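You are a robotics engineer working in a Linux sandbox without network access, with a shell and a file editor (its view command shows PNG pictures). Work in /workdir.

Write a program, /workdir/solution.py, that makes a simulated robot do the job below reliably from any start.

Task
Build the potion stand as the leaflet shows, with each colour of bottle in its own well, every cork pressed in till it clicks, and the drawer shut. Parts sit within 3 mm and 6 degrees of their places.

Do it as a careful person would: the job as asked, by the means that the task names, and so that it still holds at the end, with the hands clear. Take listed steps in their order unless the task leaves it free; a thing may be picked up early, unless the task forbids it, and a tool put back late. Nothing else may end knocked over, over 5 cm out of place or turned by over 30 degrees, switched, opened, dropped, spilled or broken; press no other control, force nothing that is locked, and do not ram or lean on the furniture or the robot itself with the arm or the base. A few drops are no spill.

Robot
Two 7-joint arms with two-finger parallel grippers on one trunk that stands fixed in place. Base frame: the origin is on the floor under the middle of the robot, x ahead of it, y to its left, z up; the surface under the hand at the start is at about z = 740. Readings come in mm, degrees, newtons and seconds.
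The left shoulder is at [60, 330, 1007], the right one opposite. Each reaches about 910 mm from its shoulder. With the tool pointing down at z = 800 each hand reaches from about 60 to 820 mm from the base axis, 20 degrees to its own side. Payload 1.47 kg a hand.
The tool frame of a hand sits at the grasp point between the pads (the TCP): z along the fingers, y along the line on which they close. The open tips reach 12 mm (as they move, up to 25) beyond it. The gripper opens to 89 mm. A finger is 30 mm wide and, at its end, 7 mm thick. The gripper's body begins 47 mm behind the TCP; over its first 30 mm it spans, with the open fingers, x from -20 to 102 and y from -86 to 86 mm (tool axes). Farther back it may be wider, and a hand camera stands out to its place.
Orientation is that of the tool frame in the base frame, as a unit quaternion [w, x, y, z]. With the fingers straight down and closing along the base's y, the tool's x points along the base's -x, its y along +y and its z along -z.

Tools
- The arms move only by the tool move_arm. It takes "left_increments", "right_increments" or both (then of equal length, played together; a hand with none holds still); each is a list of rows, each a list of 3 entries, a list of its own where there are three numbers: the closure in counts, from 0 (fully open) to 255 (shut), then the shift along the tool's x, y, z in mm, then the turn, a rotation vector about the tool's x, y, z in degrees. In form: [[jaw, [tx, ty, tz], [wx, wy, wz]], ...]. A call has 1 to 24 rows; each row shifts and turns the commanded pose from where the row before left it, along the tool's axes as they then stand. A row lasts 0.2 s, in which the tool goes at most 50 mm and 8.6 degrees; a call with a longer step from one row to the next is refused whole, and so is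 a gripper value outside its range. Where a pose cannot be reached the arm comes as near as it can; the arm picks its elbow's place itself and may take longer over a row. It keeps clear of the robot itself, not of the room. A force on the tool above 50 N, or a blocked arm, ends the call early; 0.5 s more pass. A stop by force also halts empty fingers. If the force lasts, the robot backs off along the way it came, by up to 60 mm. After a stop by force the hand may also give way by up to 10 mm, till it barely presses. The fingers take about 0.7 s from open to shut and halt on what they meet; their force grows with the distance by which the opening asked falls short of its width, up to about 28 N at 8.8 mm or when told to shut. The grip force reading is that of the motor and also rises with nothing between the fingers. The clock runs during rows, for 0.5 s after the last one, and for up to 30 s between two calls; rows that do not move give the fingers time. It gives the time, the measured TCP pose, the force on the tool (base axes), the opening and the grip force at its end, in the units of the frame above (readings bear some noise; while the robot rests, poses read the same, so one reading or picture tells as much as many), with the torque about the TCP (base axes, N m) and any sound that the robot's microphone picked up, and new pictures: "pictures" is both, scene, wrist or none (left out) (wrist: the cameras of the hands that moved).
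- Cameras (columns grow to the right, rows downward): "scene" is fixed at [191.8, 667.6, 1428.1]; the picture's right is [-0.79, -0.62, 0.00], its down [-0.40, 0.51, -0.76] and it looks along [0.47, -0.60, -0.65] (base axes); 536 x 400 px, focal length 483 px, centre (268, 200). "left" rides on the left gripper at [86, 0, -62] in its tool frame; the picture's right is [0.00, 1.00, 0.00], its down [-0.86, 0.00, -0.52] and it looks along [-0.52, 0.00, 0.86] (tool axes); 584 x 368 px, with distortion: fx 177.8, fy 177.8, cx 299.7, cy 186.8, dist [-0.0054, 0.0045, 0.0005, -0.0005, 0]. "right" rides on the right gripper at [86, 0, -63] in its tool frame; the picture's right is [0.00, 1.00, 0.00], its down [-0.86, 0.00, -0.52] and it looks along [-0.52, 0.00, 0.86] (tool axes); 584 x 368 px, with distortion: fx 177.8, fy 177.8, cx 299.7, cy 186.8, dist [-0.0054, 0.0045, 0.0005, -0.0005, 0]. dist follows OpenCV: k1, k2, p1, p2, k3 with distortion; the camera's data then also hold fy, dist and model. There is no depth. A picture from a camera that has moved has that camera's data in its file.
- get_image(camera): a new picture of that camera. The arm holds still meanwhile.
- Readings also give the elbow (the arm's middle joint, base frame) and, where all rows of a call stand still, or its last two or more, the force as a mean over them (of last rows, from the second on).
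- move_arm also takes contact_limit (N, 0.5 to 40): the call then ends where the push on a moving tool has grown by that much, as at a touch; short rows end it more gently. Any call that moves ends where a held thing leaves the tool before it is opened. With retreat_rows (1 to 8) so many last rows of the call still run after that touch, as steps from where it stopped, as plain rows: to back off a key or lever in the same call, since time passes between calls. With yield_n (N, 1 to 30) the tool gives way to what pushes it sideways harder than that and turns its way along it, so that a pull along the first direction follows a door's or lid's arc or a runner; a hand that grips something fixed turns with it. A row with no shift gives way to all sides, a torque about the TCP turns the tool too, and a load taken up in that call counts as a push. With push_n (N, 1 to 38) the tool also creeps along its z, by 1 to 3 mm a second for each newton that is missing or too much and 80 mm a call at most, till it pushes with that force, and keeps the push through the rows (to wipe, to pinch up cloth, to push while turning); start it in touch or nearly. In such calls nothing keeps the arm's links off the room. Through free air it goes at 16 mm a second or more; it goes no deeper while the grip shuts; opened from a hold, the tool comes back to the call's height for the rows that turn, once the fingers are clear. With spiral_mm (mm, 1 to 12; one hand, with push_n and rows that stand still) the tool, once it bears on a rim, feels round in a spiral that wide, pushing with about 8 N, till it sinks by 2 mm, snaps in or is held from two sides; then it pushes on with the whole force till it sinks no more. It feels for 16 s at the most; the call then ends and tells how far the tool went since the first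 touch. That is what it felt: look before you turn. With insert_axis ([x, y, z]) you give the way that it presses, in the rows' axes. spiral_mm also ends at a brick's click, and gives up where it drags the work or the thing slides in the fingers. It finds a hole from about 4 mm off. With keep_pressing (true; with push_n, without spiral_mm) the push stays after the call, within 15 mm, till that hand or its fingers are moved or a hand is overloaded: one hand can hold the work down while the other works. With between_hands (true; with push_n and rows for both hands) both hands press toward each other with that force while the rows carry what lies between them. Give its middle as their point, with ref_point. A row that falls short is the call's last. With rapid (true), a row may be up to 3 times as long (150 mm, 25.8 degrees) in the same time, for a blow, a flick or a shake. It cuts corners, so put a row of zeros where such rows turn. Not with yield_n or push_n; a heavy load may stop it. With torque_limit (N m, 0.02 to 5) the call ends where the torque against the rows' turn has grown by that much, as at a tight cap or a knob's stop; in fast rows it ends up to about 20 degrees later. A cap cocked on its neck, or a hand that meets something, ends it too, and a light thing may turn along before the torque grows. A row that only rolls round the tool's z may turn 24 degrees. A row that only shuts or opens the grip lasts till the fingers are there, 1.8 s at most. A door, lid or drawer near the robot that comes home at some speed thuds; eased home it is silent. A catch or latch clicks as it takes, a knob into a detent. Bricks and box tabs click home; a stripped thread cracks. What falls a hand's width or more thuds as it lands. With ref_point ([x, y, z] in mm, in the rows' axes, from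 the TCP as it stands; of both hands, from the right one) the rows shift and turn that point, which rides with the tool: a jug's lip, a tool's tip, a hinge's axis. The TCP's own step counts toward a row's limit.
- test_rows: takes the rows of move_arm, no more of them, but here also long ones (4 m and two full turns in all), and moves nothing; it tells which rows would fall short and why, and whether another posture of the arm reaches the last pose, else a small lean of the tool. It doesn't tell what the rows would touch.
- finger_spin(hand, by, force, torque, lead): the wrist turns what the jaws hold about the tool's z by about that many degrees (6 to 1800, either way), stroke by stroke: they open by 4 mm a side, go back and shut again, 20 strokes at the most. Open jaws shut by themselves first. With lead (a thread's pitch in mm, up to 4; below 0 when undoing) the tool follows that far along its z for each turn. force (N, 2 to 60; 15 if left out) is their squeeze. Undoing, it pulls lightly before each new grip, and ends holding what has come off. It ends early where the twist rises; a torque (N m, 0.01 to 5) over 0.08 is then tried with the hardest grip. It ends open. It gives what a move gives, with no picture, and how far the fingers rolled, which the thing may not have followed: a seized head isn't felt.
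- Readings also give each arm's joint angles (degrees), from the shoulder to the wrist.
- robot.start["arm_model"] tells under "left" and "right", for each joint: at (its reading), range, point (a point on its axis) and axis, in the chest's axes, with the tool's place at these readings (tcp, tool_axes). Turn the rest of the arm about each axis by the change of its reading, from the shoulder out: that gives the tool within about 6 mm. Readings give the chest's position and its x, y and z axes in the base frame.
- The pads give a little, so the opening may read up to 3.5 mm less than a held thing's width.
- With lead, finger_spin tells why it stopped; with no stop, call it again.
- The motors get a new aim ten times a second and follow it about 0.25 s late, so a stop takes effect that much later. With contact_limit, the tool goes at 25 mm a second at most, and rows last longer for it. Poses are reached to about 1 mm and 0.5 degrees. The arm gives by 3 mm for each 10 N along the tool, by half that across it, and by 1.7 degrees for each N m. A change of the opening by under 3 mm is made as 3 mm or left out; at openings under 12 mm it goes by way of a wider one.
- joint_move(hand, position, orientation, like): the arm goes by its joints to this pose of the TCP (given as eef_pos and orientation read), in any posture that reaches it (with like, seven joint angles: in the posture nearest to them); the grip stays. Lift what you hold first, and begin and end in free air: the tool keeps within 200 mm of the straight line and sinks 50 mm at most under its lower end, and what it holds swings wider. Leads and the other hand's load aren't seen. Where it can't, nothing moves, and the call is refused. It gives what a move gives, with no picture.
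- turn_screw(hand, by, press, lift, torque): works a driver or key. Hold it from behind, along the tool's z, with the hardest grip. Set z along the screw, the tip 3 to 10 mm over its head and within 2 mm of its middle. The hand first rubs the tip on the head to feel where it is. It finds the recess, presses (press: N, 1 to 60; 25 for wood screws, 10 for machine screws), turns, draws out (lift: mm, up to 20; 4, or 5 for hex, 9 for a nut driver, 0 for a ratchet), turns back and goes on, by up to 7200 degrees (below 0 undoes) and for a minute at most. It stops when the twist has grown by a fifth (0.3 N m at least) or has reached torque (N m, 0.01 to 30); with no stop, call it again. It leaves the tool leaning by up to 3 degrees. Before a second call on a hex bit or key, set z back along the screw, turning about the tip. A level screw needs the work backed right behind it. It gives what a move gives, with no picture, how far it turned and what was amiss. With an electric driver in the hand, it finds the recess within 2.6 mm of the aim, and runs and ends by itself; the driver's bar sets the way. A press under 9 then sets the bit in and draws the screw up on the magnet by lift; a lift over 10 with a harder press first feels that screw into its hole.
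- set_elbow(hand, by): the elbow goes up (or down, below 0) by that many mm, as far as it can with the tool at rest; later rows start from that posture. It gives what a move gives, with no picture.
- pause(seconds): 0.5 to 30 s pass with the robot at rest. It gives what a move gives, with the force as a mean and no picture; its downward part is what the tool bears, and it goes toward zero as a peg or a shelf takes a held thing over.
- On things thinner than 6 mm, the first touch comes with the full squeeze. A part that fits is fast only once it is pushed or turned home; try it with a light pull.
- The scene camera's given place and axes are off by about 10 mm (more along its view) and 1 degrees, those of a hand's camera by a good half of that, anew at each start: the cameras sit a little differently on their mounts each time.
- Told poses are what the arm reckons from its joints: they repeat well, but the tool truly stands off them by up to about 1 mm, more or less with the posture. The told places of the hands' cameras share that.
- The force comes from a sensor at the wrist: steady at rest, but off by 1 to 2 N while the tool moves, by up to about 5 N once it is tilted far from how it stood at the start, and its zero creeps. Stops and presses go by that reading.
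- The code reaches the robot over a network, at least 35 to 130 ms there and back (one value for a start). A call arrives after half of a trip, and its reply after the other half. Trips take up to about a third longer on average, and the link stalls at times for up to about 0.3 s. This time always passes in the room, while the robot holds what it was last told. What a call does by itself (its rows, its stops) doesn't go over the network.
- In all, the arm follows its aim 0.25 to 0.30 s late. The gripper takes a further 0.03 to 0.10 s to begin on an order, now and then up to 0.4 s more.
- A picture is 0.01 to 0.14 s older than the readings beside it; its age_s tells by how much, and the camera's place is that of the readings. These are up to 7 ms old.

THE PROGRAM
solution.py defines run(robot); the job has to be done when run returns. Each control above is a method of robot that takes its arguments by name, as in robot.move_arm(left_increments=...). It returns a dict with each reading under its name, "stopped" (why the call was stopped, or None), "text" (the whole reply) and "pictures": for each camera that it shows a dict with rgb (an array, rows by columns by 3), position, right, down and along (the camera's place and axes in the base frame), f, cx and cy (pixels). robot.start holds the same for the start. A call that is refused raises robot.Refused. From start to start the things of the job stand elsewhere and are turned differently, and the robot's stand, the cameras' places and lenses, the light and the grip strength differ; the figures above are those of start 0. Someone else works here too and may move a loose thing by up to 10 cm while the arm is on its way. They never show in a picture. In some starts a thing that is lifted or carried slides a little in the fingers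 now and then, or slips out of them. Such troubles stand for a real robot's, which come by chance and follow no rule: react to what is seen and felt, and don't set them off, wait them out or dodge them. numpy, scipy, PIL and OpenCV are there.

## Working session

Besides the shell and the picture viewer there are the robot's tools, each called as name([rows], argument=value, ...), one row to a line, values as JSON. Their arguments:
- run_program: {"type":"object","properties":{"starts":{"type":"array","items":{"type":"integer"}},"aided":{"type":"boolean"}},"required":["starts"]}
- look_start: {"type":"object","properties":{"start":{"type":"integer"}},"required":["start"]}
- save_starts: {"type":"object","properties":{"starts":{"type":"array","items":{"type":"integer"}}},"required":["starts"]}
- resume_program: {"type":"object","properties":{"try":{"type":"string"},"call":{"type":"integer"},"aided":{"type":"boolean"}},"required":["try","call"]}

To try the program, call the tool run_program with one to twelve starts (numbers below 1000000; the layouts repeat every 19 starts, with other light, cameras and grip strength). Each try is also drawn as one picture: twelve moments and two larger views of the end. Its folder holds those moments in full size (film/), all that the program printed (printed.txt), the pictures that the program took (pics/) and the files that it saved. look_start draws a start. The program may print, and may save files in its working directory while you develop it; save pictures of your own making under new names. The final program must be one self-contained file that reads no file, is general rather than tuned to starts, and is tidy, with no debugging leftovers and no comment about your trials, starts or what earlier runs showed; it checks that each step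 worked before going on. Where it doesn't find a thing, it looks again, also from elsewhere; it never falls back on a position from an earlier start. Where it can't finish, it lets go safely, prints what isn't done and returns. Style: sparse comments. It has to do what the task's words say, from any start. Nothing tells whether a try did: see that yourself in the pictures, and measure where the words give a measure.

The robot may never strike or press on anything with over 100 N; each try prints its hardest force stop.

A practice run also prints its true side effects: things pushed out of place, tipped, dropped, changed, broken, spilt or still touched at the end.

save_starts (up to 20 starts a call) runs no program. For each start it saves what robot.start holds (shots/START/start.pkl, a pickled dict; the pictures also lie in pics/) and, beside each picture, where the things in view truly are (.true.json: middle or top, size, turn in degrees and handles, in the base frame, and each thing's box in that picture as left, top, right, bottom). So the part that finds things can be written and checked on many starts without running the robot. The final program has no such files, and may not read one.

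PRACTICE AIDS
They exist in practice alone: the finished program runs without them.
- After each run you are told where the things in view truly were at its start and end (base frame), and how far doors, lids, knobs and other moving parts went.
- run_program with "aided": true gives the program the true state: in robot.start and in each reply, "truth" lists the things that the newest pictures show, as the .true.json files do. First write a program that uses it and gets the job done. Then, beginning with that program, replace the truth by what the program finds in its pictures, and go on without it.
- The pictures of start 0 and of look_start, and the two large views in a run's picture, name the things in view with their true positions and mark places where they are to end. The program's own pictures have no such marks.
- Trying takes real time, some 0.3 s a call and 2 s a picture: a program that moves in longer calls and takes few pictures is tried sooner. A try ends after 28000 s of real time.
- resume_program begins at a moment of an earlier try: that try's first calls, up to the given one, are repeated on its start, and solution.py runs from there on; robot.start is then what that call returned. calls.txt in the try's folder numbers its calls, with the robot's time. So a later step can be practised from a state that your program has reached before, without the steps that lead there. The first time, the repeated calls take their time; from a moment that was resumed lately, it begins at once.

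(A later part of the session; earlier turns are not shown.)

```bash
cd /workdir && cat src/70_find.py src/72_hunt.py
```

```text
# ---------------------------------------------------------------- finding things

FIXED = [1e-3] * 6
BRASS = (0.25, -1.0)
ON_END, OVER, FLAT = spin("y", 90), spin("x", 180), spin("x", 90)
RESTS = {BOTTLE: [np.eye(4), ON_END], CORK: [ON_END, OVER, np.eye(4)], DRAWER: [np.eye(4), OVER, ON_END],
         SIDE: [FLAT, inv(FLAT)], SIGN: [ON_END, inv(ON_END)],
         LOWER_SHELF: [np.eye(4), OVER, ON_END, inv(ON_END)], UPPER_SHELF: [np.eye(4), OVER, ON_END, inv(ON_END)]}


def sweep(views, shape, seeds, half, step, others=joined(), most=200):
    """Slides each seed pose over a level grid; the best pose of each with its score, best first."""
    line = np.arange(-half, half + 0.1, step)
    grid = np.array([(x, y, 0) for x in line for y in line])
    found = []
    for seed in seeds:
        score, total = 0.0, 4.0
        for view in views:
            P, _, normal, _, weight = view.outline(shape, seed, others, most)
            if len(P):
                score, total = score + view.match(P + grid[:, None], normal, weight), total + weight.sum()
        if total > 4:
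            found.append((np.max(score) / total, moved(seed, grid[np.argmax(score)])))
    return sorted(found, key=lambda f: -f[0])


def finger_fit(hand, picture):
    view = View(picture, hand.mount, joined(), (0.05, 0.03))
    return Fit(finger_edges(hand.opening), hand.pose, FIXED, views=[view])


def align_camera(hand, fingers):
    """Where the camera really sits, from the outlines of its own fingers."""
    views = [f.views[0] for f in fingers]
    best = -1.0
    line = np.arange(-21, 22, 3.0)
    grid = np.array(list(product(line, repeat=3)))
    score = 0
    for f, view in zip(fingers, views):
        P, _, normal, _, weight = view.outline(f.shape, f.pose)
        score = score + view.match(P - (grid @ view.told[:3, :3].T)[:, None], normal, weight)
    for start in grid[np.argsort(-score)[:6]]:
        hand.mount.x = np.r_[start, 0, 0, 0]
        Problem(views, fingers, mounts=True).solve((4, 3, 2, 1.5))
        support = np.mean([f.support for f in fingers])
        if support > best:
            best, x = support, hand.mount.x
    hand.mount.x = x
    return best


def find_board(views, table):
    seeds = [shift(x, y, table + MAT_THICKNESS) @ spin("z", a)
             for x, y, a in product(range(330, 800, 80), range(-240, 250, 80), range(-12, 13, 3))]
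    best = None
    for _, seed in sweep(views, BOARD, seeds, 40, 8, most=300)[:6]:
        fit = Fit(BOARD, seed, [8, 8, 4, 0.2, 0.2, 2])
        fit.scatter(views)
        for view in views:
            view.wobble = Unknown([1, 1, 1, 0.6, 0.6, 0.6])
        Problem(views, [fit]).solve((5, 4, 3, 2, 1.5))
        if best is None or fit.support > best.support:
            best = fit
    return best


def likeness(rgb, white, tint):
    """From 0 to 1, how well colours agree with a tint: (red, blue) against green, as logarithms over the mat's."""
    light = np.log((np.maximum(rgb, 0) + 6) / (white + 6))
    chroma, size = light[..., ::2] - light[..., 1:2], np.linalg.norm(tint)
    along = chroma @ unit(tint)
    aside = chroma @ (unit(tint)[::-1] * (1, -1))
    return np.clip(2.5 * along / size - 0.75, 0, 1) * np.exp(-(aside / (0.06 + 0.15 * np.abs(along))) ** 2)


def resting(thing):
    """The ways in which a thing can lie on a level top: frames with their origin under its middle."""
    poses = []
    for R in RESTS[thing.shape]:
        P = corners(placed(thing.shape.boxes, R))
        middle = (P.min(0) + P.max(0)) / 2
        poses.append(shift(-middle[0], -middle[1], -P[:, 2].min()) @ R)
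    return poses


class Search:
    """Finds loose things in a set of views: first by colour, seen from above, then by their edges."""

    STEP = 2.5

    def __init__(self, world, views, centre, half):
        self.world, self.views, self.fits = world, views, {}
        n = int(half / self.STEP)
        self.grid = patch(span(centre[0], n * self.STEP), span(centre[1], n * self.STEP), self.STEP - 1e-6)
        self.grid = self.grid.reshape(2 * n + 1, -1, 3)

    @cached_property
    def maps(self):
        """Each view laid onto a plane just over the mat, with the weight that its cells have."""
        P = self.grid.reshape(-1, 3) + (self.world.board.pose[2, 3] + 4.5) * UP
        out = []
        for view in self.views:
            weight = np.clip((460 - np.linalg.norm(P - view.pose[:3, 3], axis=1)) / 250, 0, 1) ** 2
            near = np.nonzero(weight)[0]
            weight[near] *= view.shows(P[near], grown(self.world.solids(), 1.5))
            uv = np.float32(view.project(P)).reshape(*self.grid.shape[:2], 2)
            top = cv2.remap(view.image, uv, None, cv2.INTER_LINEAR, borderMode=cv2.BORDER_REPLICATE)
            out.append((top, np.float32(weight).reshape(top.shape[:2]), view.white))
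        return out

    def spots(self, thing):
        """The likeliest places of a thing on the bench, by its colour."""
        size = np.sort(np.ptp(corners(thing.shape.boxes), axis=0))[1] / self.STEP
        heat = total = 0.0
        for top, weight, white in self.maps:
            like = likeness(top, white, thing.tint)
            if thing.shape is CORK:
                plain = cv2.medianBlur(np.uint8(np.clip(top, 0, 255)), 15)
                odd = np.linalg.norm(np.log((top + 6) / (plain + 6.0)), axis=2)
                like = like * np.clip(odd / 0.4 - 0.15, 0, 1)
            heat = heat + np.sqrt(cv2.GaussianBlur(np.float32(like * (weight > 0)), (0, 0), size / 3)) * weight
            total = total + weight
        heat = np.float32(heat / (total + 0.1))
        if thing.shape is CORK:
            heat -= 0.7 * np.maximum(*[cv2.morphologyEx(heat, cv2.MORPH_OPEN, np.ones(k)) for k in ((1, 19), (19, 1))])
        peaks = np.argwhere((heat == cv2.dilate(heat, np.ones((int(size) | 1,) * 2))) & (heat > 0.2))
        spots = [(heat[i, j], self.grid[i, j] + self.world.height(self.grid[i, j]) * UP) for i, j in peaks]
        others = self.world.solids([thing])
        return sorted([s for s in spots if point_gaps(s[1][None] + 4.5 * UP, others).min() > 1], key=lambda s: -s[0])[:12]

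    def nearest(self, p, others):
        views = [v for v in self.views if v.shows(p[None] + 10 * UP, others, 8)[0]]
        return sorted(views, key=lambda v: np.linalg.norm(v.pose[:3, 3] - p))

    def fit(self, thing, p):
        """The best fit of a bottle or cork that rests near a point."""
        others = grown(self.world.solids([thing]), 1)
        views, size = self.nearest(p, others)[:4], np.ptp(corners(thing.shape.boxes), axis=0).max()
        seeds = [frame(p) @ spin("z", a) @ rest for rest in resting(thing)
                 for a in range(0, 360, 360 if abs(rest[2, 2]) > 0.9 else 20)]
        fits = [Fit(thing.shape, seed, [3, 3, 2, 4, 4, 10], views=views)
                for _, seed in sweep(views, thing.shape, seeds, 2 + size / 3, 1.5 + size / 80, others)[:5]]
        for fit in fits:
            Problem(views, [fit], others, steady=True).solve()
        return max(fits, key=lambda f: f.support, default=None)

    def on_bench(self, thing):
        best, merit = None, 0.0
        for heat, p in self.spots(thing):
            if heat > merit:
                key = thing.shape, *p
                if key not in self.fits:
                    self.fits[key] = self.fit(thing, p)
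                fit = self.fits[key]
                if (fit and fit.support > 0.48 and fit.seen > 30 and heat * fit.support > merit
                        and box_gap(placed(thing.shape.boxes, fit.pose), self.world.solids([thing])) > -2.5):
                    best, merit = fit, heat * fit.support
        return best

    def anywhere(self, thing):
        places = [] if thing.pose is None else [thing.pose[:3, 3] * (1, 1, 0) + self.world.board.pose[2, 3] * UP]
        for _, p in self.spots(thing):
            if len(places) < 4 and all(np.linalg.norm(p - other) > 90 for other in places):
                places.append(p)
        for p in places:
            views = self.nearest(p, joined())[:5]
            fit = Hunt(self.world, views, thing).run(p, 120) if len(views) > 1 else None
            if fit:
                return fit
        return None

    def find(self, thing, perched=False):
        """Gives a thing its pose if it is there; says whether it was."""
        fit = self.on_bench(thing) if thing.shape in ROUND and not perched else self.anywhere(thing)
        if fit:
            thing.pose, thing.lost = fit.pose, False
            log("found", thing.name, fit.pose[:3, 3], fit.pose[:3, 2], fit.support)
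        return fit is not None


class Hunt:
    """Finds a thing that may lie anyhow, or on other things: random poses climb on its colour and its edges."""

    def __init__(self, world, views, thing):
        self.world, self.views, self.thing, self.rng = world, views, thing, np.random.default_rng(len(views))
        self.others = world.solids([thing])
        boxes = thing.shape.boxes
        inside = boxes[self.rng.choice(len(boxes), 400, p=boxes[:, 4].prod(1) / boxes[:, 4].prod(1).sum())]
        inside = inside[:, 3] + np.einsum("ni,nij->nj", self.rng.uniform(-1, 1, (400, 3)) * inside[:, 4], inside[:, :3])
        self.middle = inside.mean(0)
        self.body, self.hull = inside[:24] - self.middle, corners(boxes) - self.middle
        pick = self.rng.permutation(len(thing.shape.samples))[:400 if thing.shape in ROUND else 130]
        self.samples = thing.shape.samples[pick] - np.outer((1, 0, 0, 0), self.middle)
        self.creases = thing.shape.styles[pick, 0] == 0
        self.clues = [self.clue(view) for view in views]

    def clue(self, view):
        """In cells of 4 pixels: how deep the view goes, and how much more like the thing it is than expected."""
        v, u = np.mgrid[1.5:view.size[1]:4, 1.5:view.size[0]:4]
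        eye, rays = view.pose[:3, 3], view.rays(np.c_[u.ravel(), v.ravel()])
        depth, mat = (first_hit(eye, rays, boxes).reshape(u.shape) for boxes in
                      (joined(view.blockers, self.others), box(*MAT_SPAN, (-1, 0), self.world.board.pose)))
        like = cv2.resize(np.float32(likeness(view.image, view.white, self.thing.tint)), u.shape[::-1],
                          interpolation=cv2.INTER_AREA)
        return view, depth, like - (mat >= depth) * np.quantile(like[mat >= depth], 0.7)

    def tinted(self, P):
        total = 0.0
        for view, depth, like in self.clues:
            C = carry(inv(view.pose), P)
            cell, shown = self.cells(view, view.pixels(C), C, depth)
            total = total + np.where(shown, like[cell[0] // 4, cell[1] // 4], 0.15)
        return total / len(self.clues)

    @staticmethod
    def cells(view, uv, C, depth):
        u, v = np.moveaxis(np.clip(uv + 0.5, 0, view.size - 1).astype(int), -1, 0)
        inside = (u > 0) & (v > 0) & (u < view.size[0] - 1) & (v < view.size[1] - 1)
        return (v, u), inside & (C[..., 2] > 20) & (C[..., 2] < depth[v // 4, u // 4] + 3)

    def score(self, R, p, count):
        """For the middle at p; count is how many edge samples are used."""
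        if len(p) > 1500:
            return np.concatenate([self.score(R[i:i + 1500], p[i:i + 1500], count) for i in range(0, len(p), 1500)])
        S, match, seen = self.samples[:count], 0.0, 0.15 * count * len(self.views)
        for view, depth, _ in self.clues if count else ():
            T = inv(view.pose)
            axes, origin = (T[:3, :3] @ R).transpose(0, 2, 1), carry(T, p)[:, None]
            C = S[:, 0] @ axes + origin
            uv = view.pixels(C)
            along = view.pixels(C + S[:, 1] @ axes) - uv
            eye = -(axes * origin).sum(2)
            first, second = (eye @ S[:, k].T > (S[:, k] * S[:, 0]).sum(1) for k in (2, 3))
            cell, shown = self.cells(view, uv, C, depth)
            shown &= (first ^ second) | (first & self.creases[:count])
            direction = (np.rint(np.arctan2(along[..., 1], along[..., 0]) * 8 / np.pi).astype(int) + 4) % 8
            match, seen = match + (view.nearness[direction, cell[0], cell[1]] * shown).sum(1, dtype=float), seen + shown.sum(1)
        low = (R[:, 2] @ self.hull.T).min(1) + p[:, 2] - self.world.board.pose[2, 3]
        colour = self.tinted(self.body @ R.transpose(0, 2, 1) + p[:, None]).mean(1)
        return match / (seen + 1e-9) + 0.4 * colour + np.minimum(low + 8, 0) / 50 - np.maximum(low - 20, 0) / 800

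    def guesses(self, centre, half, n):
        """Turned as it was last or as it can rest, give or take a tilt, or anyhow; placed where its colour shows."""
        rng, ground = self.rng, self.world.board.pose[2, 3]
        P = np.concatenate([patch(span(centre[0], half), span(centre[1], half), 5, ground + z) for z in range(0, 110, 6)])
        weight = np.maximum(self.tinted(P), 0.05) ** 4 * np.exp((ground - P[:, 2]) / 40)
        p = P[rng.choice(len(P), n, p=weight / weight.sum())] + rng.normal(size=(n, 3)) * 4
        rests = rng.choice(RESTS[self.thing.shape] + [np.eye(4)], n)[:, :3, :3]
        R = Rotation.from_rotvec(rng.uniform(0, 2 * np.pi, (n, 1)) * UP).as_matrix() @ rests
        if self.thing.pose is not None:
            R[::5] = self.thing.pose[:3, :3]
        return Rotation.from_rotvec(rng.normal(size=(n, 3)) * rng.choice((0.08, 0.2, 0.7), (n, 1))).as_matrix() @ R, p

    def climb(self, R, p, reach, count):
        """Each pose takes the best of some random steps, turning about some point of the thing."""
        k, size = 24, np.linalg.norm(self.hull, axis=1).max()
        steps = self.rng.normal(size=(len(p), k, 2, 3)) * reach * (self.rng.random((len(p), k, 2, 3)) < 0.5)
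        steps[:, 0] = 0
        S = R[:, None] @ Rotation.from_rotvec(steps[:, :, 0].reshape(-1, 3) * 1.5 / size).as_matrix().reshape(-1, k, 3, 3)
        pivots = self.samples[self.rng.integers(0, len(self.samples), (len(p), k)), 0, :, None]
        q = p[:, None] + ((R[:, None] - S) @ pivots + R[:, None] @ steps[:, :, 1, :, None])[..., 0]
        score = self.score(S.reshape(-1, 3, 3), q.reshape(-1, 3), count).reshape(-1, k)
        best = np.arange(len(p)), score.argmax(1)
        return S[best], q[best], score[best]

    def merit(self, fit):
        """How much speaks for a fit; only the colour of the drawer's knob tells its front from its back."""
        boxes, evidence = placed(fit.shape.boxes, fit.pose), (fit.support - 0.45) * fit.seen
        if fit.shape is DRAWER:
            knob = boxes[-1:, 3]
            for view in self.views:
                if view.shows(knob, joined(self.others, boxes[:-4]))[0]:
                    u, v = np.rint(view.project(knob[0])).astype(int)
                    evidence += 60 * (likeness(view.image[v - 1:v + 2, u - 1:u + 2], view.white, BRASS).mean() - 0.25)
        return evidence if box_gap(boxes, self.world.obstacles([self.thing, self.world.board])) > -3.5 else -np.inf

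    def fitted(self, pose):
        fit = Fit(self.thing.shape, pose, [3, 3, 3, 4, 4, 4], frame(carry(pose, self.middle)))
        Problem(self.views, [fit], grown(self.others, 1), steady=True).solve()
        return fit

    def run(self, centre, half):
        R, p = self.guesses(centre, half, 60000)
        for count, keep, crowd in (0, 20000, 1000), (len(self.samples) // 3, 600, 25):
            order = np.argsort(-self.score(R, p, count))
            cells = p[order] // 30 @ (1e4, 1e2, 1)
            best = order[np.sort(np.concatenate([np.nonzero(cells == c)[0][:crowd] for c in np.unique(cells)]))[:keep]]
            R, p = R[best], p[best]
        for keep, reach, share in (240, 6, 3), (100, 4.5, 2), (50, 4, 1), (24, 3, 1), (8, 1.5, 1):
            for _ in range(1200 // len(p) + 1 if len(p) > 100 else 8):
                R, p, score = self.climb(R, p, reach, len(self.samples) // share)
            order = np.argsort(-score)
            R, p = R[order], p[order]
            close = (np.linalg.norm(p - p[:, None], axis=2) < 5) & (np.einsum("aij,bij->ab", R, R) > 2.97)
            best = np.nonzero(~np.tril(close, -1).any(1))[0][:keep]
            R, p = R[best], p[best]
        best = max([self.fitted(frame(b, a) @ frame(-self.middle)) for a, b in zip(R, p)], key=self.merit)
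        centre = frame((0, 0, self.middle[2] + (self.hull[:, 2].min() + self.hull[:, 2].max()) / 2))
        flips = [best.pose @ centre @ spin(axis, 180) @ inv(centre) for axis in "xyz"]
        best = max([best, *map(self.fitted, flips + [best.pose])], key=self.merit)
        log("hunt", best.pose[:3, 3], best.pose[:3, 2], best.support, best.seen, self.merit(best))
        return best if best.support > 0.57 and self.merit(best) > 0.4 * np.ptp(self.hull, axis=0).max() else None
```

```bash
cd /workdir && cat src/75_plan.py; sed -n 1,260p src/80_build.py
```

```text
# ---------------------------------------------------------------- choosing grips

class Grip:
    """A way to hold a part: the fingertips' frame in the part's, the width there, and how little it is liked."""

    def __init__(self, tips, width, cost, seats):
        self.pose, self.width, self.cost, self.seats = tips @ shift(z=-tip_reach(width)), width, cost, seats

    def swept(self, hand, spare):
        """The room that a hand takes in coming and going, in the part's frame."""
        return joined(*[placed(hand.boxes(self.width + spare, self.width), self.pose @ shift(z=-d)) for d in (0, 45)])


def grips(point, heading, pitch, width, cost=0.0, seats=True, swivel=0):
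    """A grip, with the camera to either side. Those that can't seat a part serve to set it down elsewhere."""
    tips = shift(*point) @ aim(heading, pitch)
    return [Grip(tips @ spin("z", swivel + a), width, cost, seats) for a in (0, 180)]


def cork_grips(pitch, cost):
    """The finger's corner stays just off the top that the cork lies on, and its end crosses the head's underside."""
    x = min(0.0, 5.6 - 15 * np.cos(np.radians(pitch))) if pitch > 25 else 0.0
    return grips((x, 0, 1.0 + x * np.tan(np.radians(pitch))), 0, pitch, 14.6, cost)


def side_on(point, depth, heading, width, swivel, cost=0.0):
    """Grips from two opposite faces, the tips going to some depth past a point; for parts that have fallen over."""
    return [g for a in (heading, heading + 180)
            for g in grips(carry(frame(point) @ spin("z", a), (depth, 0, 0)), a, 90, width, cost, False, swivel)]


SHELF_GRIPS = ([g for z, pitch in product((-4.5, 1.5), (0, -15, 15, -30, 30))
                for g in grips((0, 0, z), 90, pitch, 38.2, abs(pitch) / 30 + 0.4 * (z > 0))]
               + [g for y, pitch in ((0, 0), (22, 0), (22, 15)) for g in grips((0, y, 3), 90, pitch, 38.2, 2)]
               + [g for y in (-45, 45) for g in side_on((0, y, 5.3), 5, 0, 9.4, 90)]
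               + [g for y, (z, pitch) in product((25, 45, 62), ((1, 0), (9.5, 180)))
                  for g in grips((0, y, z), 90, pitch, 38.2, abs(y - 45) / 40, seats=False)])
GRIPS = {
    SIDE: [g for x, z, pitch, cost in ((6, 54.5, 25, 0), (10, 52, 40, 0.5), (12, 52, 55, 1), (-20, 19, 50, 3))
           for g in grips((x, 0, z), 0, pitch, 5.7, cost)] + grips((42.5, 0, 128), 0, 0, 5.7, 1, seats=False)
    + side_on((22, 0, 54), 3.3, 90, 55.5, 0) + side_on((-30, 0, 19.15), 3.3, 90, 53.3, 90, 0.5)
    + side_on((42.5, 0, 108), 3.3, 90, 14.6, 0) + side_on((42.5, 0, 135), 3.3, 90, 14.6, 0, 1),
    LOWER_SHELF: SHELF_GRIPS,
    UPPER_SHELF: SHELF_GRIPS,
    SIGN: [g for y, pitch in product((0, -20, 20), range(-60, 61, 12))
           for g in grips((0, y, 16), 90, pitch, 3, abs(pitch) / 50 + abs(y) / 40)]
    + [g for y, pitch in ((-40, 24), (40, -24)) for g in grips((0, y, 14), 90, pitch, 3, 1.5)]
    + [g for k, (y, width) in product((-1, 1), ((8, 40.2), (22, 40), (36, 38.1), (69, 26)))
       for g in side_on((0, k * y, width / 2), 2.1, 0, width, 90)],
    DRAWER: [g for y, pitch in product((-27, 27), (0, -15, 15)) for g in grips((-21, y, 14), 90, pitch, 3.8, abs(pitch) / 30)]
    + [g for y in (-36, 36) for g in side_on((0, y, 15.85), 0, 0, 31.7, 90) + grips((0, y, 16), 90, 180, 45.8, seats=False)
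       + grips((0, y, 14), 90, 0, 45.8, 0.5, seats=False) + grips((21, y, 14), 90, 0, 3.8, 1, seats=False)],
    BOTTLE: [g for pitch, cost in ((0, 0.2), (20, 0), (45, 0.3), (60, 0.8))
             for g in grips((0, 0, 18 + pitch / 25), 0, pitch, 23.2, cost)] + grips((9, 0, 24), 0, 90, 23.2, 2),
    CORK: [g for pitch, cost in ((0, 0), (20, 0), (35, 0.4), (45, 0), (60, 0.3)) for g in cork_grips(pitch, cost)]
    + grips((5.6, 0, 16.5), 0, 90, 14.6, 2.0)
    + grips((-8, 0, 11), 0, 180, 14.6, 1.0, seats=False) + grips((5.6, 0, 6), 0, 90, 14.6, seats=False)
    + [g for y in (-9, 9) for g in grips((5.6, y, 2.15), 0, 90, 20.7, 1.0, seats=False, swivel=90)],
}
GRIPS = {shape: [g for g in found if box_gap(placed(WRIST, g.pose), shape.boxes) > 3] for shape, found in GRIPS.items()}
PUSHES = {
    DRAWER: [g for a in (20, 35, 50) for g in
             grips(carry(shift(-36.7, 0, 16.2) @ aim(0, a), (15, 0, 0)), 0, a, 0, abs(a - 35) / 30)],
    CORK: [g for a in (0, 12, 24, 36) for g in
           grips(carry(shift(z=12.5) @ aim(0, a), (-14.5 * (a > 0), 0, 0)), 0, a, 0, a / 20)],
}


def alike(shape, pose):
    """The poses in which a part is the same as in this one, as far as a grip can use them."""
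    if shape in ROUND and abs(pose[2, 2]) < 0.7:
        axis = unit(pose[:3, 2] * (1, 1, abs(pose[2, 2]) > 0.1))
        y = unit(np.cross(UP, axis))
        return [frame(pose[:3, 3], np.c_[np.cross(y, axis), y, axis])]
    step = 20 if shape in ROUND else 180 if shape in (LOWER_SHELF, UPPER_SHELF) else 360
    return [pose @ spin("z", a) for a in range(0, 360, step)]


class Stance:
    """A hand on a part at some place: the loaded hand comes or goes along way, the open one along its fingers."""

    def __init__(self, hand, grip, at, way, obstacles, spares, rises=(0,)):
        self.hand, self.grip, self.at, self.way, self.obstacles = hand, grip, at, way, obstacles
        self.cost = np.inf
        reach = np.linalg.norm(carry(at @ grip.pose, (0, 0, -279)) - hand.chain.points[0])
        for rise, spare in product(rises, spares) if 200 < reach < 735 else ():
            self.pose, self.opening = moved(at @ grip.pose, rise * UP), grip.width + spare
            self.room = box_gap(placed(hand.boxes(self.opening, grip.width), self.pose), obstacles, 8)
            if self.room > 0.9:
                self.off = self.pose @ shift(z=-45)
                self.cost = grip.cost / 2 + abs(reach - 480) / 250 + 0.5 / self.room + 4 / spare + rise / 3
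                self.cost += 1.5 * sum(max(gap(self.pose, T)) < 25 for T in hand.failures)
                break

    @cached_property
    def q(self):
        """Joint angles on the part, off it with open fingers, and along the way with the load; or None."""
        hand, margin = self.hand, min(self.room, 2) - 0.5
        for q in hand.chain.postures(self.pose)[:3]:
            ends = [World.straight(hand, q, self.pose, end, hand.boxes(opening), self.obstacles, margin)
                    for end, opening in ((self.off, self.opening), (moved(self.pose, self.way), self.grip.width))]
            if hand.chain.strain(q) < 3.5 and not any(end is None for end in ends):
                return q, *ends
        return None


def stances(hand, grip, shape, pose, *rest):
    found = [Stance(hand, grip, at, *rest) for at in alike(shape, pose)]
    return sorted([s for s in found if s.cost < np.inf], key=lambda s: s.cost)


def best_stance(options, enough=2):
    """The easiest of the first few stances that the arm can really take, with its cost."""
    able = islice((s for s in options if s.q is not None), enough)
    return min([(s.cost + s.hand.chain.strain(s.q).max() / 2, s) for s in able], key=lambda c: c[0], default=(np.inf, None))


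class Transfer:
    """The best hand and grip to take a part from one pose to another; pick is None if there is none."""

    def __init__(self, hands, shape, start, goal, way, before, after, seating=True):
        options = []
        for hand, grip in product(hands, GRIPS[shape]):
            if grip.seats or not seating:
                picks = stances(hand, grip, shape, start, 26 * UP, before, (16, 9, 5), (0, 1, 2.2))
                puts = stances(hand, grip, shape, goal, way, after, (9, 4)) if picks else []
                if puts:
                    options.append((picks[0].cost + puts[0].cost, picks, puts))
        self.pick, self.put, self.cost = None, None, np.inf
        for least, picks, puts in sorted(options, key=lambda o: o[0]):
            if least < self.cost - 0.6:
                cost, pick = best_stance(picks[:8])
                more, put = best_stance(puts[:8] if pick else [])
                if cost + more < self.cost:
                    self.cost, self.pick, self.put = cost + more, pick, put


def meeting(giver, hold, taker, grip, ground, obstacles):
    """The easiest stances of two hands on the same part in free air between the arms, or None."""
    turns, middle = Rotation.random(400, 0).as_matrix(), (hold.pose + grip.pose)[:3, 3] / 2
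    places = [giver.chain.points[0] * (1, 0, 0) + (x, 0, ground + z) for x in (290, 380) for z in (200, 290)]
    poses = np.array([frame(p - R @ middle, R) for p in places for R in turns])
    awkward = poses[:, 2, 3] / 3
    for hand, g in (giver, hold), (taker, grip):
        wrist, shoulder = (poses @ g.pose @ shift(z=-279))[:, :3, 3], hand.chain.points[0]
        awkward = awkward + np.abs(np.linalg.norm(wrist - shoulder, axis=1) - 430)
        awkward += 2 * np.maximum(0, 120 - wrist[:, 1] * np.sign(shoulder[1])) + 2 * np.maximum(0, ground + 260 - wrist[:, 2])

    def pairs():
        for at in poses[np.argsort(awkward)[:80]]:
            give, take = (Stance(hand, g, at, np.zeros(3), obstacles, [spare]) for hand, g, spare in ((giver, hold, 9), (taker, grip, 12)))
            if (give.cost + take.cost < np.inf and give.q is not None and take.q is not None
                    and World.clearance(taker, np.array(take.q), taker.boxes(take.opening), giver.solid(give.q[0])) > 4
                    and World.clearance(giver, give.q[0], placed(giver.load.shape.boxes, giver.grip), obstacles) > 20):
                yield give, take

    return min(islice(pairs(), 4), key=lambda pair: sum(s.cost + s.hand.chain.strain(s.q).max() for s in pair), default=None)


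# ---------------------------------------------------------------- the job

WELLS = {"yellow": (14, 20, 78), "pink": (14, -20, 78), "green": (-28, 0, 38), "red": (-28, 36, 38),
         "blue": (-28, -36, 38)}
TINTS = {"yellow": (0.2, -1.05), "pink": (0.62, 0.3), "red": (1.0, -0.06), "green": (-0.58, -0.78),
         "blue": (-0.27, 0.62)}
WOOD = (0.17, -0.16)
BENCH = np.r_[patch((-260, 110), (-380, 420), 30), patch((130, 200), (220, 420), 30), patch((130, 200), (-380, -220), 30)]

JOINTS = {SIDE: [(-30, 0, -7.5), (32, 0, -7.5)], LOWER_SHELF: [(0, 62, 0), (0, -62, 0)],
          UPPER_SHELF: [(0, 62, 0), (0, -62, 0)], SIGN: [(0, 62, 0), (0, -62, 0)],
          DRAWER: [(23, 58, 16), (23, -58, 16)], BOTTLE: [(0, 0, 0)], CORK: [(0, 0, -8)]}
PLAY = {BASE: (0.5, 0.5, 0.3, 0.05, 0.05, 0.3), SIDE: (0.5, 0.5, 0.3, 0.5, 0.2, 0.4), SIGN: (0.6, 1.5, 0.4, 0.3, 2, 0.4),
        LOWER_SHELF: (0.6, 0.6, 0.3, 0.2, 0.4, 0.4), UPPER_SHELF: (0.6, 0.8, 0.3, 0.2, 0.4, 0.4),
        DRAWER: (1, 0.7, 0.3, 0.2, 0.2, 0.5), BOTTLE: (0.8, 0.9, 0.4, 1.5, 1.5, 0.01), CORK: (1.2, 1.2, 0.7, 1.5, 1.5, 0.01)}


class Builder(World):
    def __init__(self, robot):
        super().__init__(robot)
        self.base = Thing("base", BASE)
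        self.sides = [Thing(name, SIDE, (0.27, 0.4), shift(0, y, 0), [self.base], 7.5)
                      for name, y in (("left side", 62), ("right side", -62))]
        self.shelves = [Thing("three-well shelf", LOWER_SHELF, WOOD, shift(-28, 0, 33.5), self.sides, 12),
                        Thing("two-well shelf", UPPER_SHELF, WOOD, shift(14, 0, 73.5), self.sides, 12)]
        self.sign = Thing("sign", SIGN, (0.085, -0.1), shift(42.5, 0, 138), self.sides, 22)
        self.drawer = Thing("drawer", DRAWER, (-0.35, -0.35), shift(-26.7, 0, 0), self.sides, 46)
        self.bottles = [Thing(f"{colour} bottle", BOTTLE, TINTS[colour], shift(*p), [self.shelves[p[0] > 0]], 6)
                        for colour, p in WELLS.items()]
        self.corks = [Thing(f"cork of the {b.name}", CORK, (0.27, -0.31), b.seat @ shift(z=45.5), [b], 8.2)
                      for b in self.bottles]
        self.parts = [*self.sides, *self.shelves, self.sign, self.drawer, *self.bottles, *self.corks]
        self.things += [self.base, *self.parts]
        self.base.placed = self.base.done = True
        self.stance = None

    def calibrate(self):
        self.fingers, views = [], []
        for hand in self.hands:
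            fingers = [finger_fit(hand, hand.picture)]
            first = View(hand.picture, hand.mount, joined(hand.own_blockers(hand.pose), self.other(hand).solid()))
            for opening in (18, 50):
                hand.open(opening)
                fingers.append(finger_fit(hand, self.robot.get_image(camera=hand.side)["pictures"][hand.side]))
            hand.open(89)
            align_camera(hand, fingers)
            self.fingers += fingers
            views.append(first)
        self.board.pose, self.board.lost = find_board(views, 740).pose, False
        homes = [(0, 0, BASE_THICKNESS), (30, 135, 7.5), (30, -135, 7.5), (-145, -260, 9), (-70, -260, 9), (80, -255, 0)]
        for thing, home in zip(self.things[1:], homes):
            thing.pose, thing.lost = self.board.pose @ shift(*home), False

    def take_stock(self):
        views = list(self.survey(carry(self.board.pose, BENCH)))
        known = [t for t in self.things if not t.lost]
        fits = [Fit(t.shape, t.pose, [2, 2, 1, 0.3, 0.3, 0.5], views=views) for t in known]
        Problem(views + [f.views[0] for f in self.fingers], fits + self.fingers, mounts=True).solve((4, 3, 2, 1.5, 1.2))
        for t, f in zip(known, fits):
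            t.pose, t.lost = f.pose, bool(t in self.parts and f.support < 0.5)
        log("stock", [round(f.support, 2) for f in fits], self.board.pose[:3, 3])
        for group in [t for t in self.parts if t.lost and t not in self.corks], self.corks:
            search = Search(self, views, carry(self.board.pose, (-30, 20, 0)), 430)
            for thing in group:
                search.find(thing)
        return views

    def target(self, thing):
        """Where a part belongs, going by the parts that take it."""
        R, p = self.base.pose[:3, :3], thing.seat[:3, 3]
        if len(thing.hosts) == 1:
            host = thing.hosts[0]
            return frame(carry(host.pose @ inv(host.seat), p), R)
        mouth = np.array([-25, 0, 16] if thing is self.drawer else [0, 0, thing.depth])
        left, right = (carry(side.pose, p + mouth) for side in thing.hosts)
        y = unit(np.cross(R[:, 2], np.cross(left - right, R[:, 2])))
        R = np.c_[np.cross(y, R[:, 2]), y, R[:, 2]]
        return frame((left + right) / 2 - R @ mouth, R)

    def goal(self, thing):
        """The pose in which a hand lets a part go, and the way by which it comes there."""
        T = self.target(thing)
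        if thing is self.drawer:
            return T @ shift(-26.5, 0, 0.9), -32 * T[:3, 0]
        return T @ shift(z=3.5 * (thing.shape is CORK)), (thing.depth + 12) * UP

    def stand(self):
        return [t for t in self.things if t.placed]

    def holder(self, thing):
        return next((h for h in self.hands if h.load is thing), None)

    def loose(self):
        return [t for t in self.parts if not t.placed and not t.lost]

    # -------------------------------------------------------------- looking

    def seek(self, thing):
        """Looks for a lost part: round its last place first, then all over the bench."""
        bench, searches = carry(self.board.pose, BENCH), []
        areas = [] if thing.pose is None else [(thing.pose[:3, 3], 110)]
        for centre, half in areas + [(bench.mean(0), 470)]:
            points = patch(span(centre[0], half), span(centre[1], half), 10 + half / 16, self.board.pose[2, 3])
            stages, views = (2, 4, 6) if thing.shape in ROUND else (4,), []
            for view in self.survey(points[points[:, 0] > bench[:, 0].min() - 30], 3.5 if half < 200 else 2.5):
                views.append(view)
                if len(views) in stages and half < 200 and Search(self, views, centre, half + 30).find(thing):
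                    return
            searches += [Search(self, views, centre, half + 30)] * bool(views)
            if views and searches[-1].find(thing):
                return
        if not (searches and searches[0].find(thing, perched=True)):
            thing.pose, thing.tries = None, thing.tries + 5
            raise Trouble(f"the {thing.name} isn't to be found")

    def confirm(self, thing, view):
        """Checks in a close view that a loose part is still there, and brings its pose up to date."""
        others = grown(self.solids([thing]), 1)
        for slack in (1, 4):
            fit = Fit(thing.shape, thing.pose, np.array([1.5 * slack, 1.5 * slack, 0.4, 0.5, 0.5, 3 * slack]))
            if slack > 1:
                fit.scatter([view], others)
            view.wobble = Unknown([0.3, 0.3, 0.3, 0.05, 0.05, 0.05])
            Problem([view], [fit], others).solve()
            log("confirm", fit.support, int(fit.seen), fit.x)
            if fit.support > 0.5 and fit.seen > 10:
                thing.pose = fit.pose
                return
        thing.lost = True
        raise Trouble(f"the {thing.name} isn't where it was")

    def fit_stand(self, views, parts, others):
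        """The stand as one rigid body that is level on the mat."""
        shape = compound([(t.shape, t.seat) for t in parts])
        level = shift(*self.base.pose[:2, 3], self.board.pose[2, 3] + BASE_THICKNESS) @ spin("z", yaw_of(self.base.pose))
        tries = []

        def starts():
            yield from ((level, slack) for slack in (1, 3, 9))
            if max(t[0] for t in tries) < 0.5:
                seeds = sweep(views, shape, [level @ spin("z", a) for a in range(-40, 41, 4)], 110, 4, others, 120)
                yield from ((seed, 4) for _, seed in seeds[:3])

        for start, slack in starts():
            fit = Fit(shape, start, [slack, slack, 0.7, 0.1, 0.1, slack / 2])
            for view in views:
                view.wobble = Unknown(np.repeat((0.8, 0.2), 3))
            if slack > 1:
                fit.scatter(views, others)
            Problem(views, [fit], others).solve((4, 3, 2, 1.5, 1.2))
            tries.append((fit.support - 0.005 * slack - 0.1 * (start is not level), fit, [view.wobble for view in views]))
            if fit.support > 0.65:
                break
        _, fit, wobbles = max(tries, key=lambda t: t[0])
        for view, wobble in zip(views, wobbles):
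            view.wobble = wobble
        return fit

    def fit_part(self, views, thing, others):
        """A part near where it is thought to be; in the fingers it may have slid down and turned."""
        hand = self.holder(thing)
        if hand:
            anchor = hand.pose @ shift(z=tip_reach(hand.width) - 8)
            down = -unit(UP - hand.pose[2, 1] * hand.pose[:3, 1])
            fits = [Fit(thing.shape, thing.pose, [1.5, 0.6, 1.5, 1, 3, 1], anchor)]
            fits += [Fit(thing.shape, moved(thing.pose, d * down), [2.5, 0.6, 2.5, 1, 6, 1], anchor) for d in range(0, 26, 5)]
        else:
            free = np.array([1, 0.1, 0, 0, 0, 0.1] if thing is self.drawer else [1.0] * 6)
            fits = [Fit(thing.shape, self.target(thing), 0.1 + slack * free) for slack in (1, 3, 8)]
        for k, fit in enumerate(fits):
            if k:
                fit.scatter(views, others, 4, 200)
            Problem(views, [fit], others, steady=True).solve()
            if fits[0].support > 0.7:
                break
        log("  part", np.array([100 * f.support for f in fits]).astype(int))
        for fit in fits:
            short = (self.target(thing) - fit.pose)[:3, 3]
            sunk = np.linalg.norm(short) < 40 and short @ unit(self.goal(thing)[1]) > 3.5
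            if sunk or (hand and not hand.pinches(placed(thing.shape.boxes, fit.pose))):
                fit.support = 0.0
        return max(fits, key=lambda f: f.support * f.seen / (f.seen + 8) + 0.04 * (f is fits[0])
                   - 0.003 * gap(f.pose, thing.pose)[0])

    def measure(self, thing):
        """Fits the stand part by part, and with it one that is held or was just let go; says if that was seen."""
        views = [self.look(h) for h in self.hands]
        hand, parts = self.holder(thing), [t for t in self.stand() if t is not thing]
        others = grown(self.solids(parts + [thing]), 0.6)
        whole = self.fit_stand(views, parts, joined(others, grown(thing.boxes(), 2)))
        if whole.support < 0.4:
            log("no stand", whole.support, whole.x)
            raise Trouble("the stand isn't where it was")
        for part in parts:
            part.pose = whole.pose @ part.seat
        fit = self.fit_part(views, thing, joined(others, whole.boxes()))
        fits = [Fit(t.shape, t.pose, PLAY[t.shape], t.pose) for t in parts]
        Problem(views, fits + [fit], others).solve((2, 1.5, 1.2, 1.2))
        log("measure", whole.support, int(whole.seen), fit.support, int(fit.seen), whole.x, untwist(inv(fit.anchor) @ fit.pose @ inv(thing.pose) @ fit.anchor))
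        for part, f in zip(parts, fits):
            part.pose = f.pose
        if fit.support < 0.42:
            return False
        thing.pose = fit.pose
        if hand:
            hand.grip = inv(hand.pose) @ thing.pose
        return True

    def watch(self, hand, thing, final=None, afresh=True):
        """Brings a hand's camera to where it best shows a part against its seat.

        If the other hand holds the part, final is that hand's pose at the seat."""
        mate, at = self.other(hand), thing.pose
        pose, obstacles = mate.pose, joined(self.obstacles(), mate.solid())
        hand.open(30)
        if final is not None:
            swept = [placed(mate.boxes(mate.opening + 16, mate.opening), T) for T in (final, final @ shift(z=-45))]
            obstacles = joined(obstacles, *swept)
            pose = moved(final, (self.engagement(thing) + 3) * unit(self.goal(thing)[1]))
            at = pose @ mate.grip
        fits = [Fit(t.shape, T, [3, 3, 3, 2, 2, 2]) for t, T in [(thing, at)] + [(h, h.pose) for h in thing.hosts]]
        joints = list(zip(carry(at, JOINTS[thing.shape]), fits[1:] * 2))
        weights = np.ones(3) - 0.8 * unit(self.goal(thing)[1]) ** 2 * (final is not None)
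        others, own = self.solids([thing, *thing.hosts]), self.lens(mate, pose)
        own.blockers, blockers = mate.own_blockers(pose), placed(mate.boxes(), pose)

        def cost(T):
            lens = self.lens(hand, T)
            lens.blockers = joined(lens.blockers, blockers)
            return 4 * max(0.4, Problem([own, lens], fits, others).doubt(joints, weights))

        best = np.inf, None, None
        if not afresh and self.clearance(hand, hand.q, hand.boxes(), obstacles) > 14:
            best = cost(hand.pose), None, None
        options = self.viewpoints(hand, np.mean([p for p, _ in joints], 0), obstacles, 20)
        options = [(cost(T) + 0.3 + 0.6 * (1 + T[2, 2]), T) for T in options
                   if best[0] > 2.1 and not (afresh and gap(T @ hand.camera, hand.pose @ hand.camera)[0] < 70)]
        for least, T in sorted(options, key=lambda o: o[0]):
            q = self.reachable(hand, T, 20, obstacles) if least < best[0] - 0.1 else None
            if q is not None and least + hand.chain.strain(q)[0] / 3 < best[0] and self.route(hand, T, q):
                best = least + hand.chain.strain(q)[0] / 3, T, q
        log("watch", best[0], best[2])
        if best[1] is not None:
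            self.travel(hand, *best[1:], may_park=False)

    # -------------------------------------------------------------- planning

    def engagement(self, thing):
        """How far the hand carries a part into its seat."""
        return np.linalg.norm(self.goal(thing)[1]) - 12 - 3.5 * (thing.shape is CORK)

    def around_seat(self, thing, ignore=()):
        return self.obstacles([thing, *ignore, *thing.hosts[:thing.shape is CORK]])

    def plan(self, thing, start=None, ignore=()):
        start = thing.pose if start is None else start
        return Transfer(self.hands, thing.shape, start, *self.goal(thing), self.obstacles([thing, *ignore]),
                        self.around_seat(thing, ignore))
```

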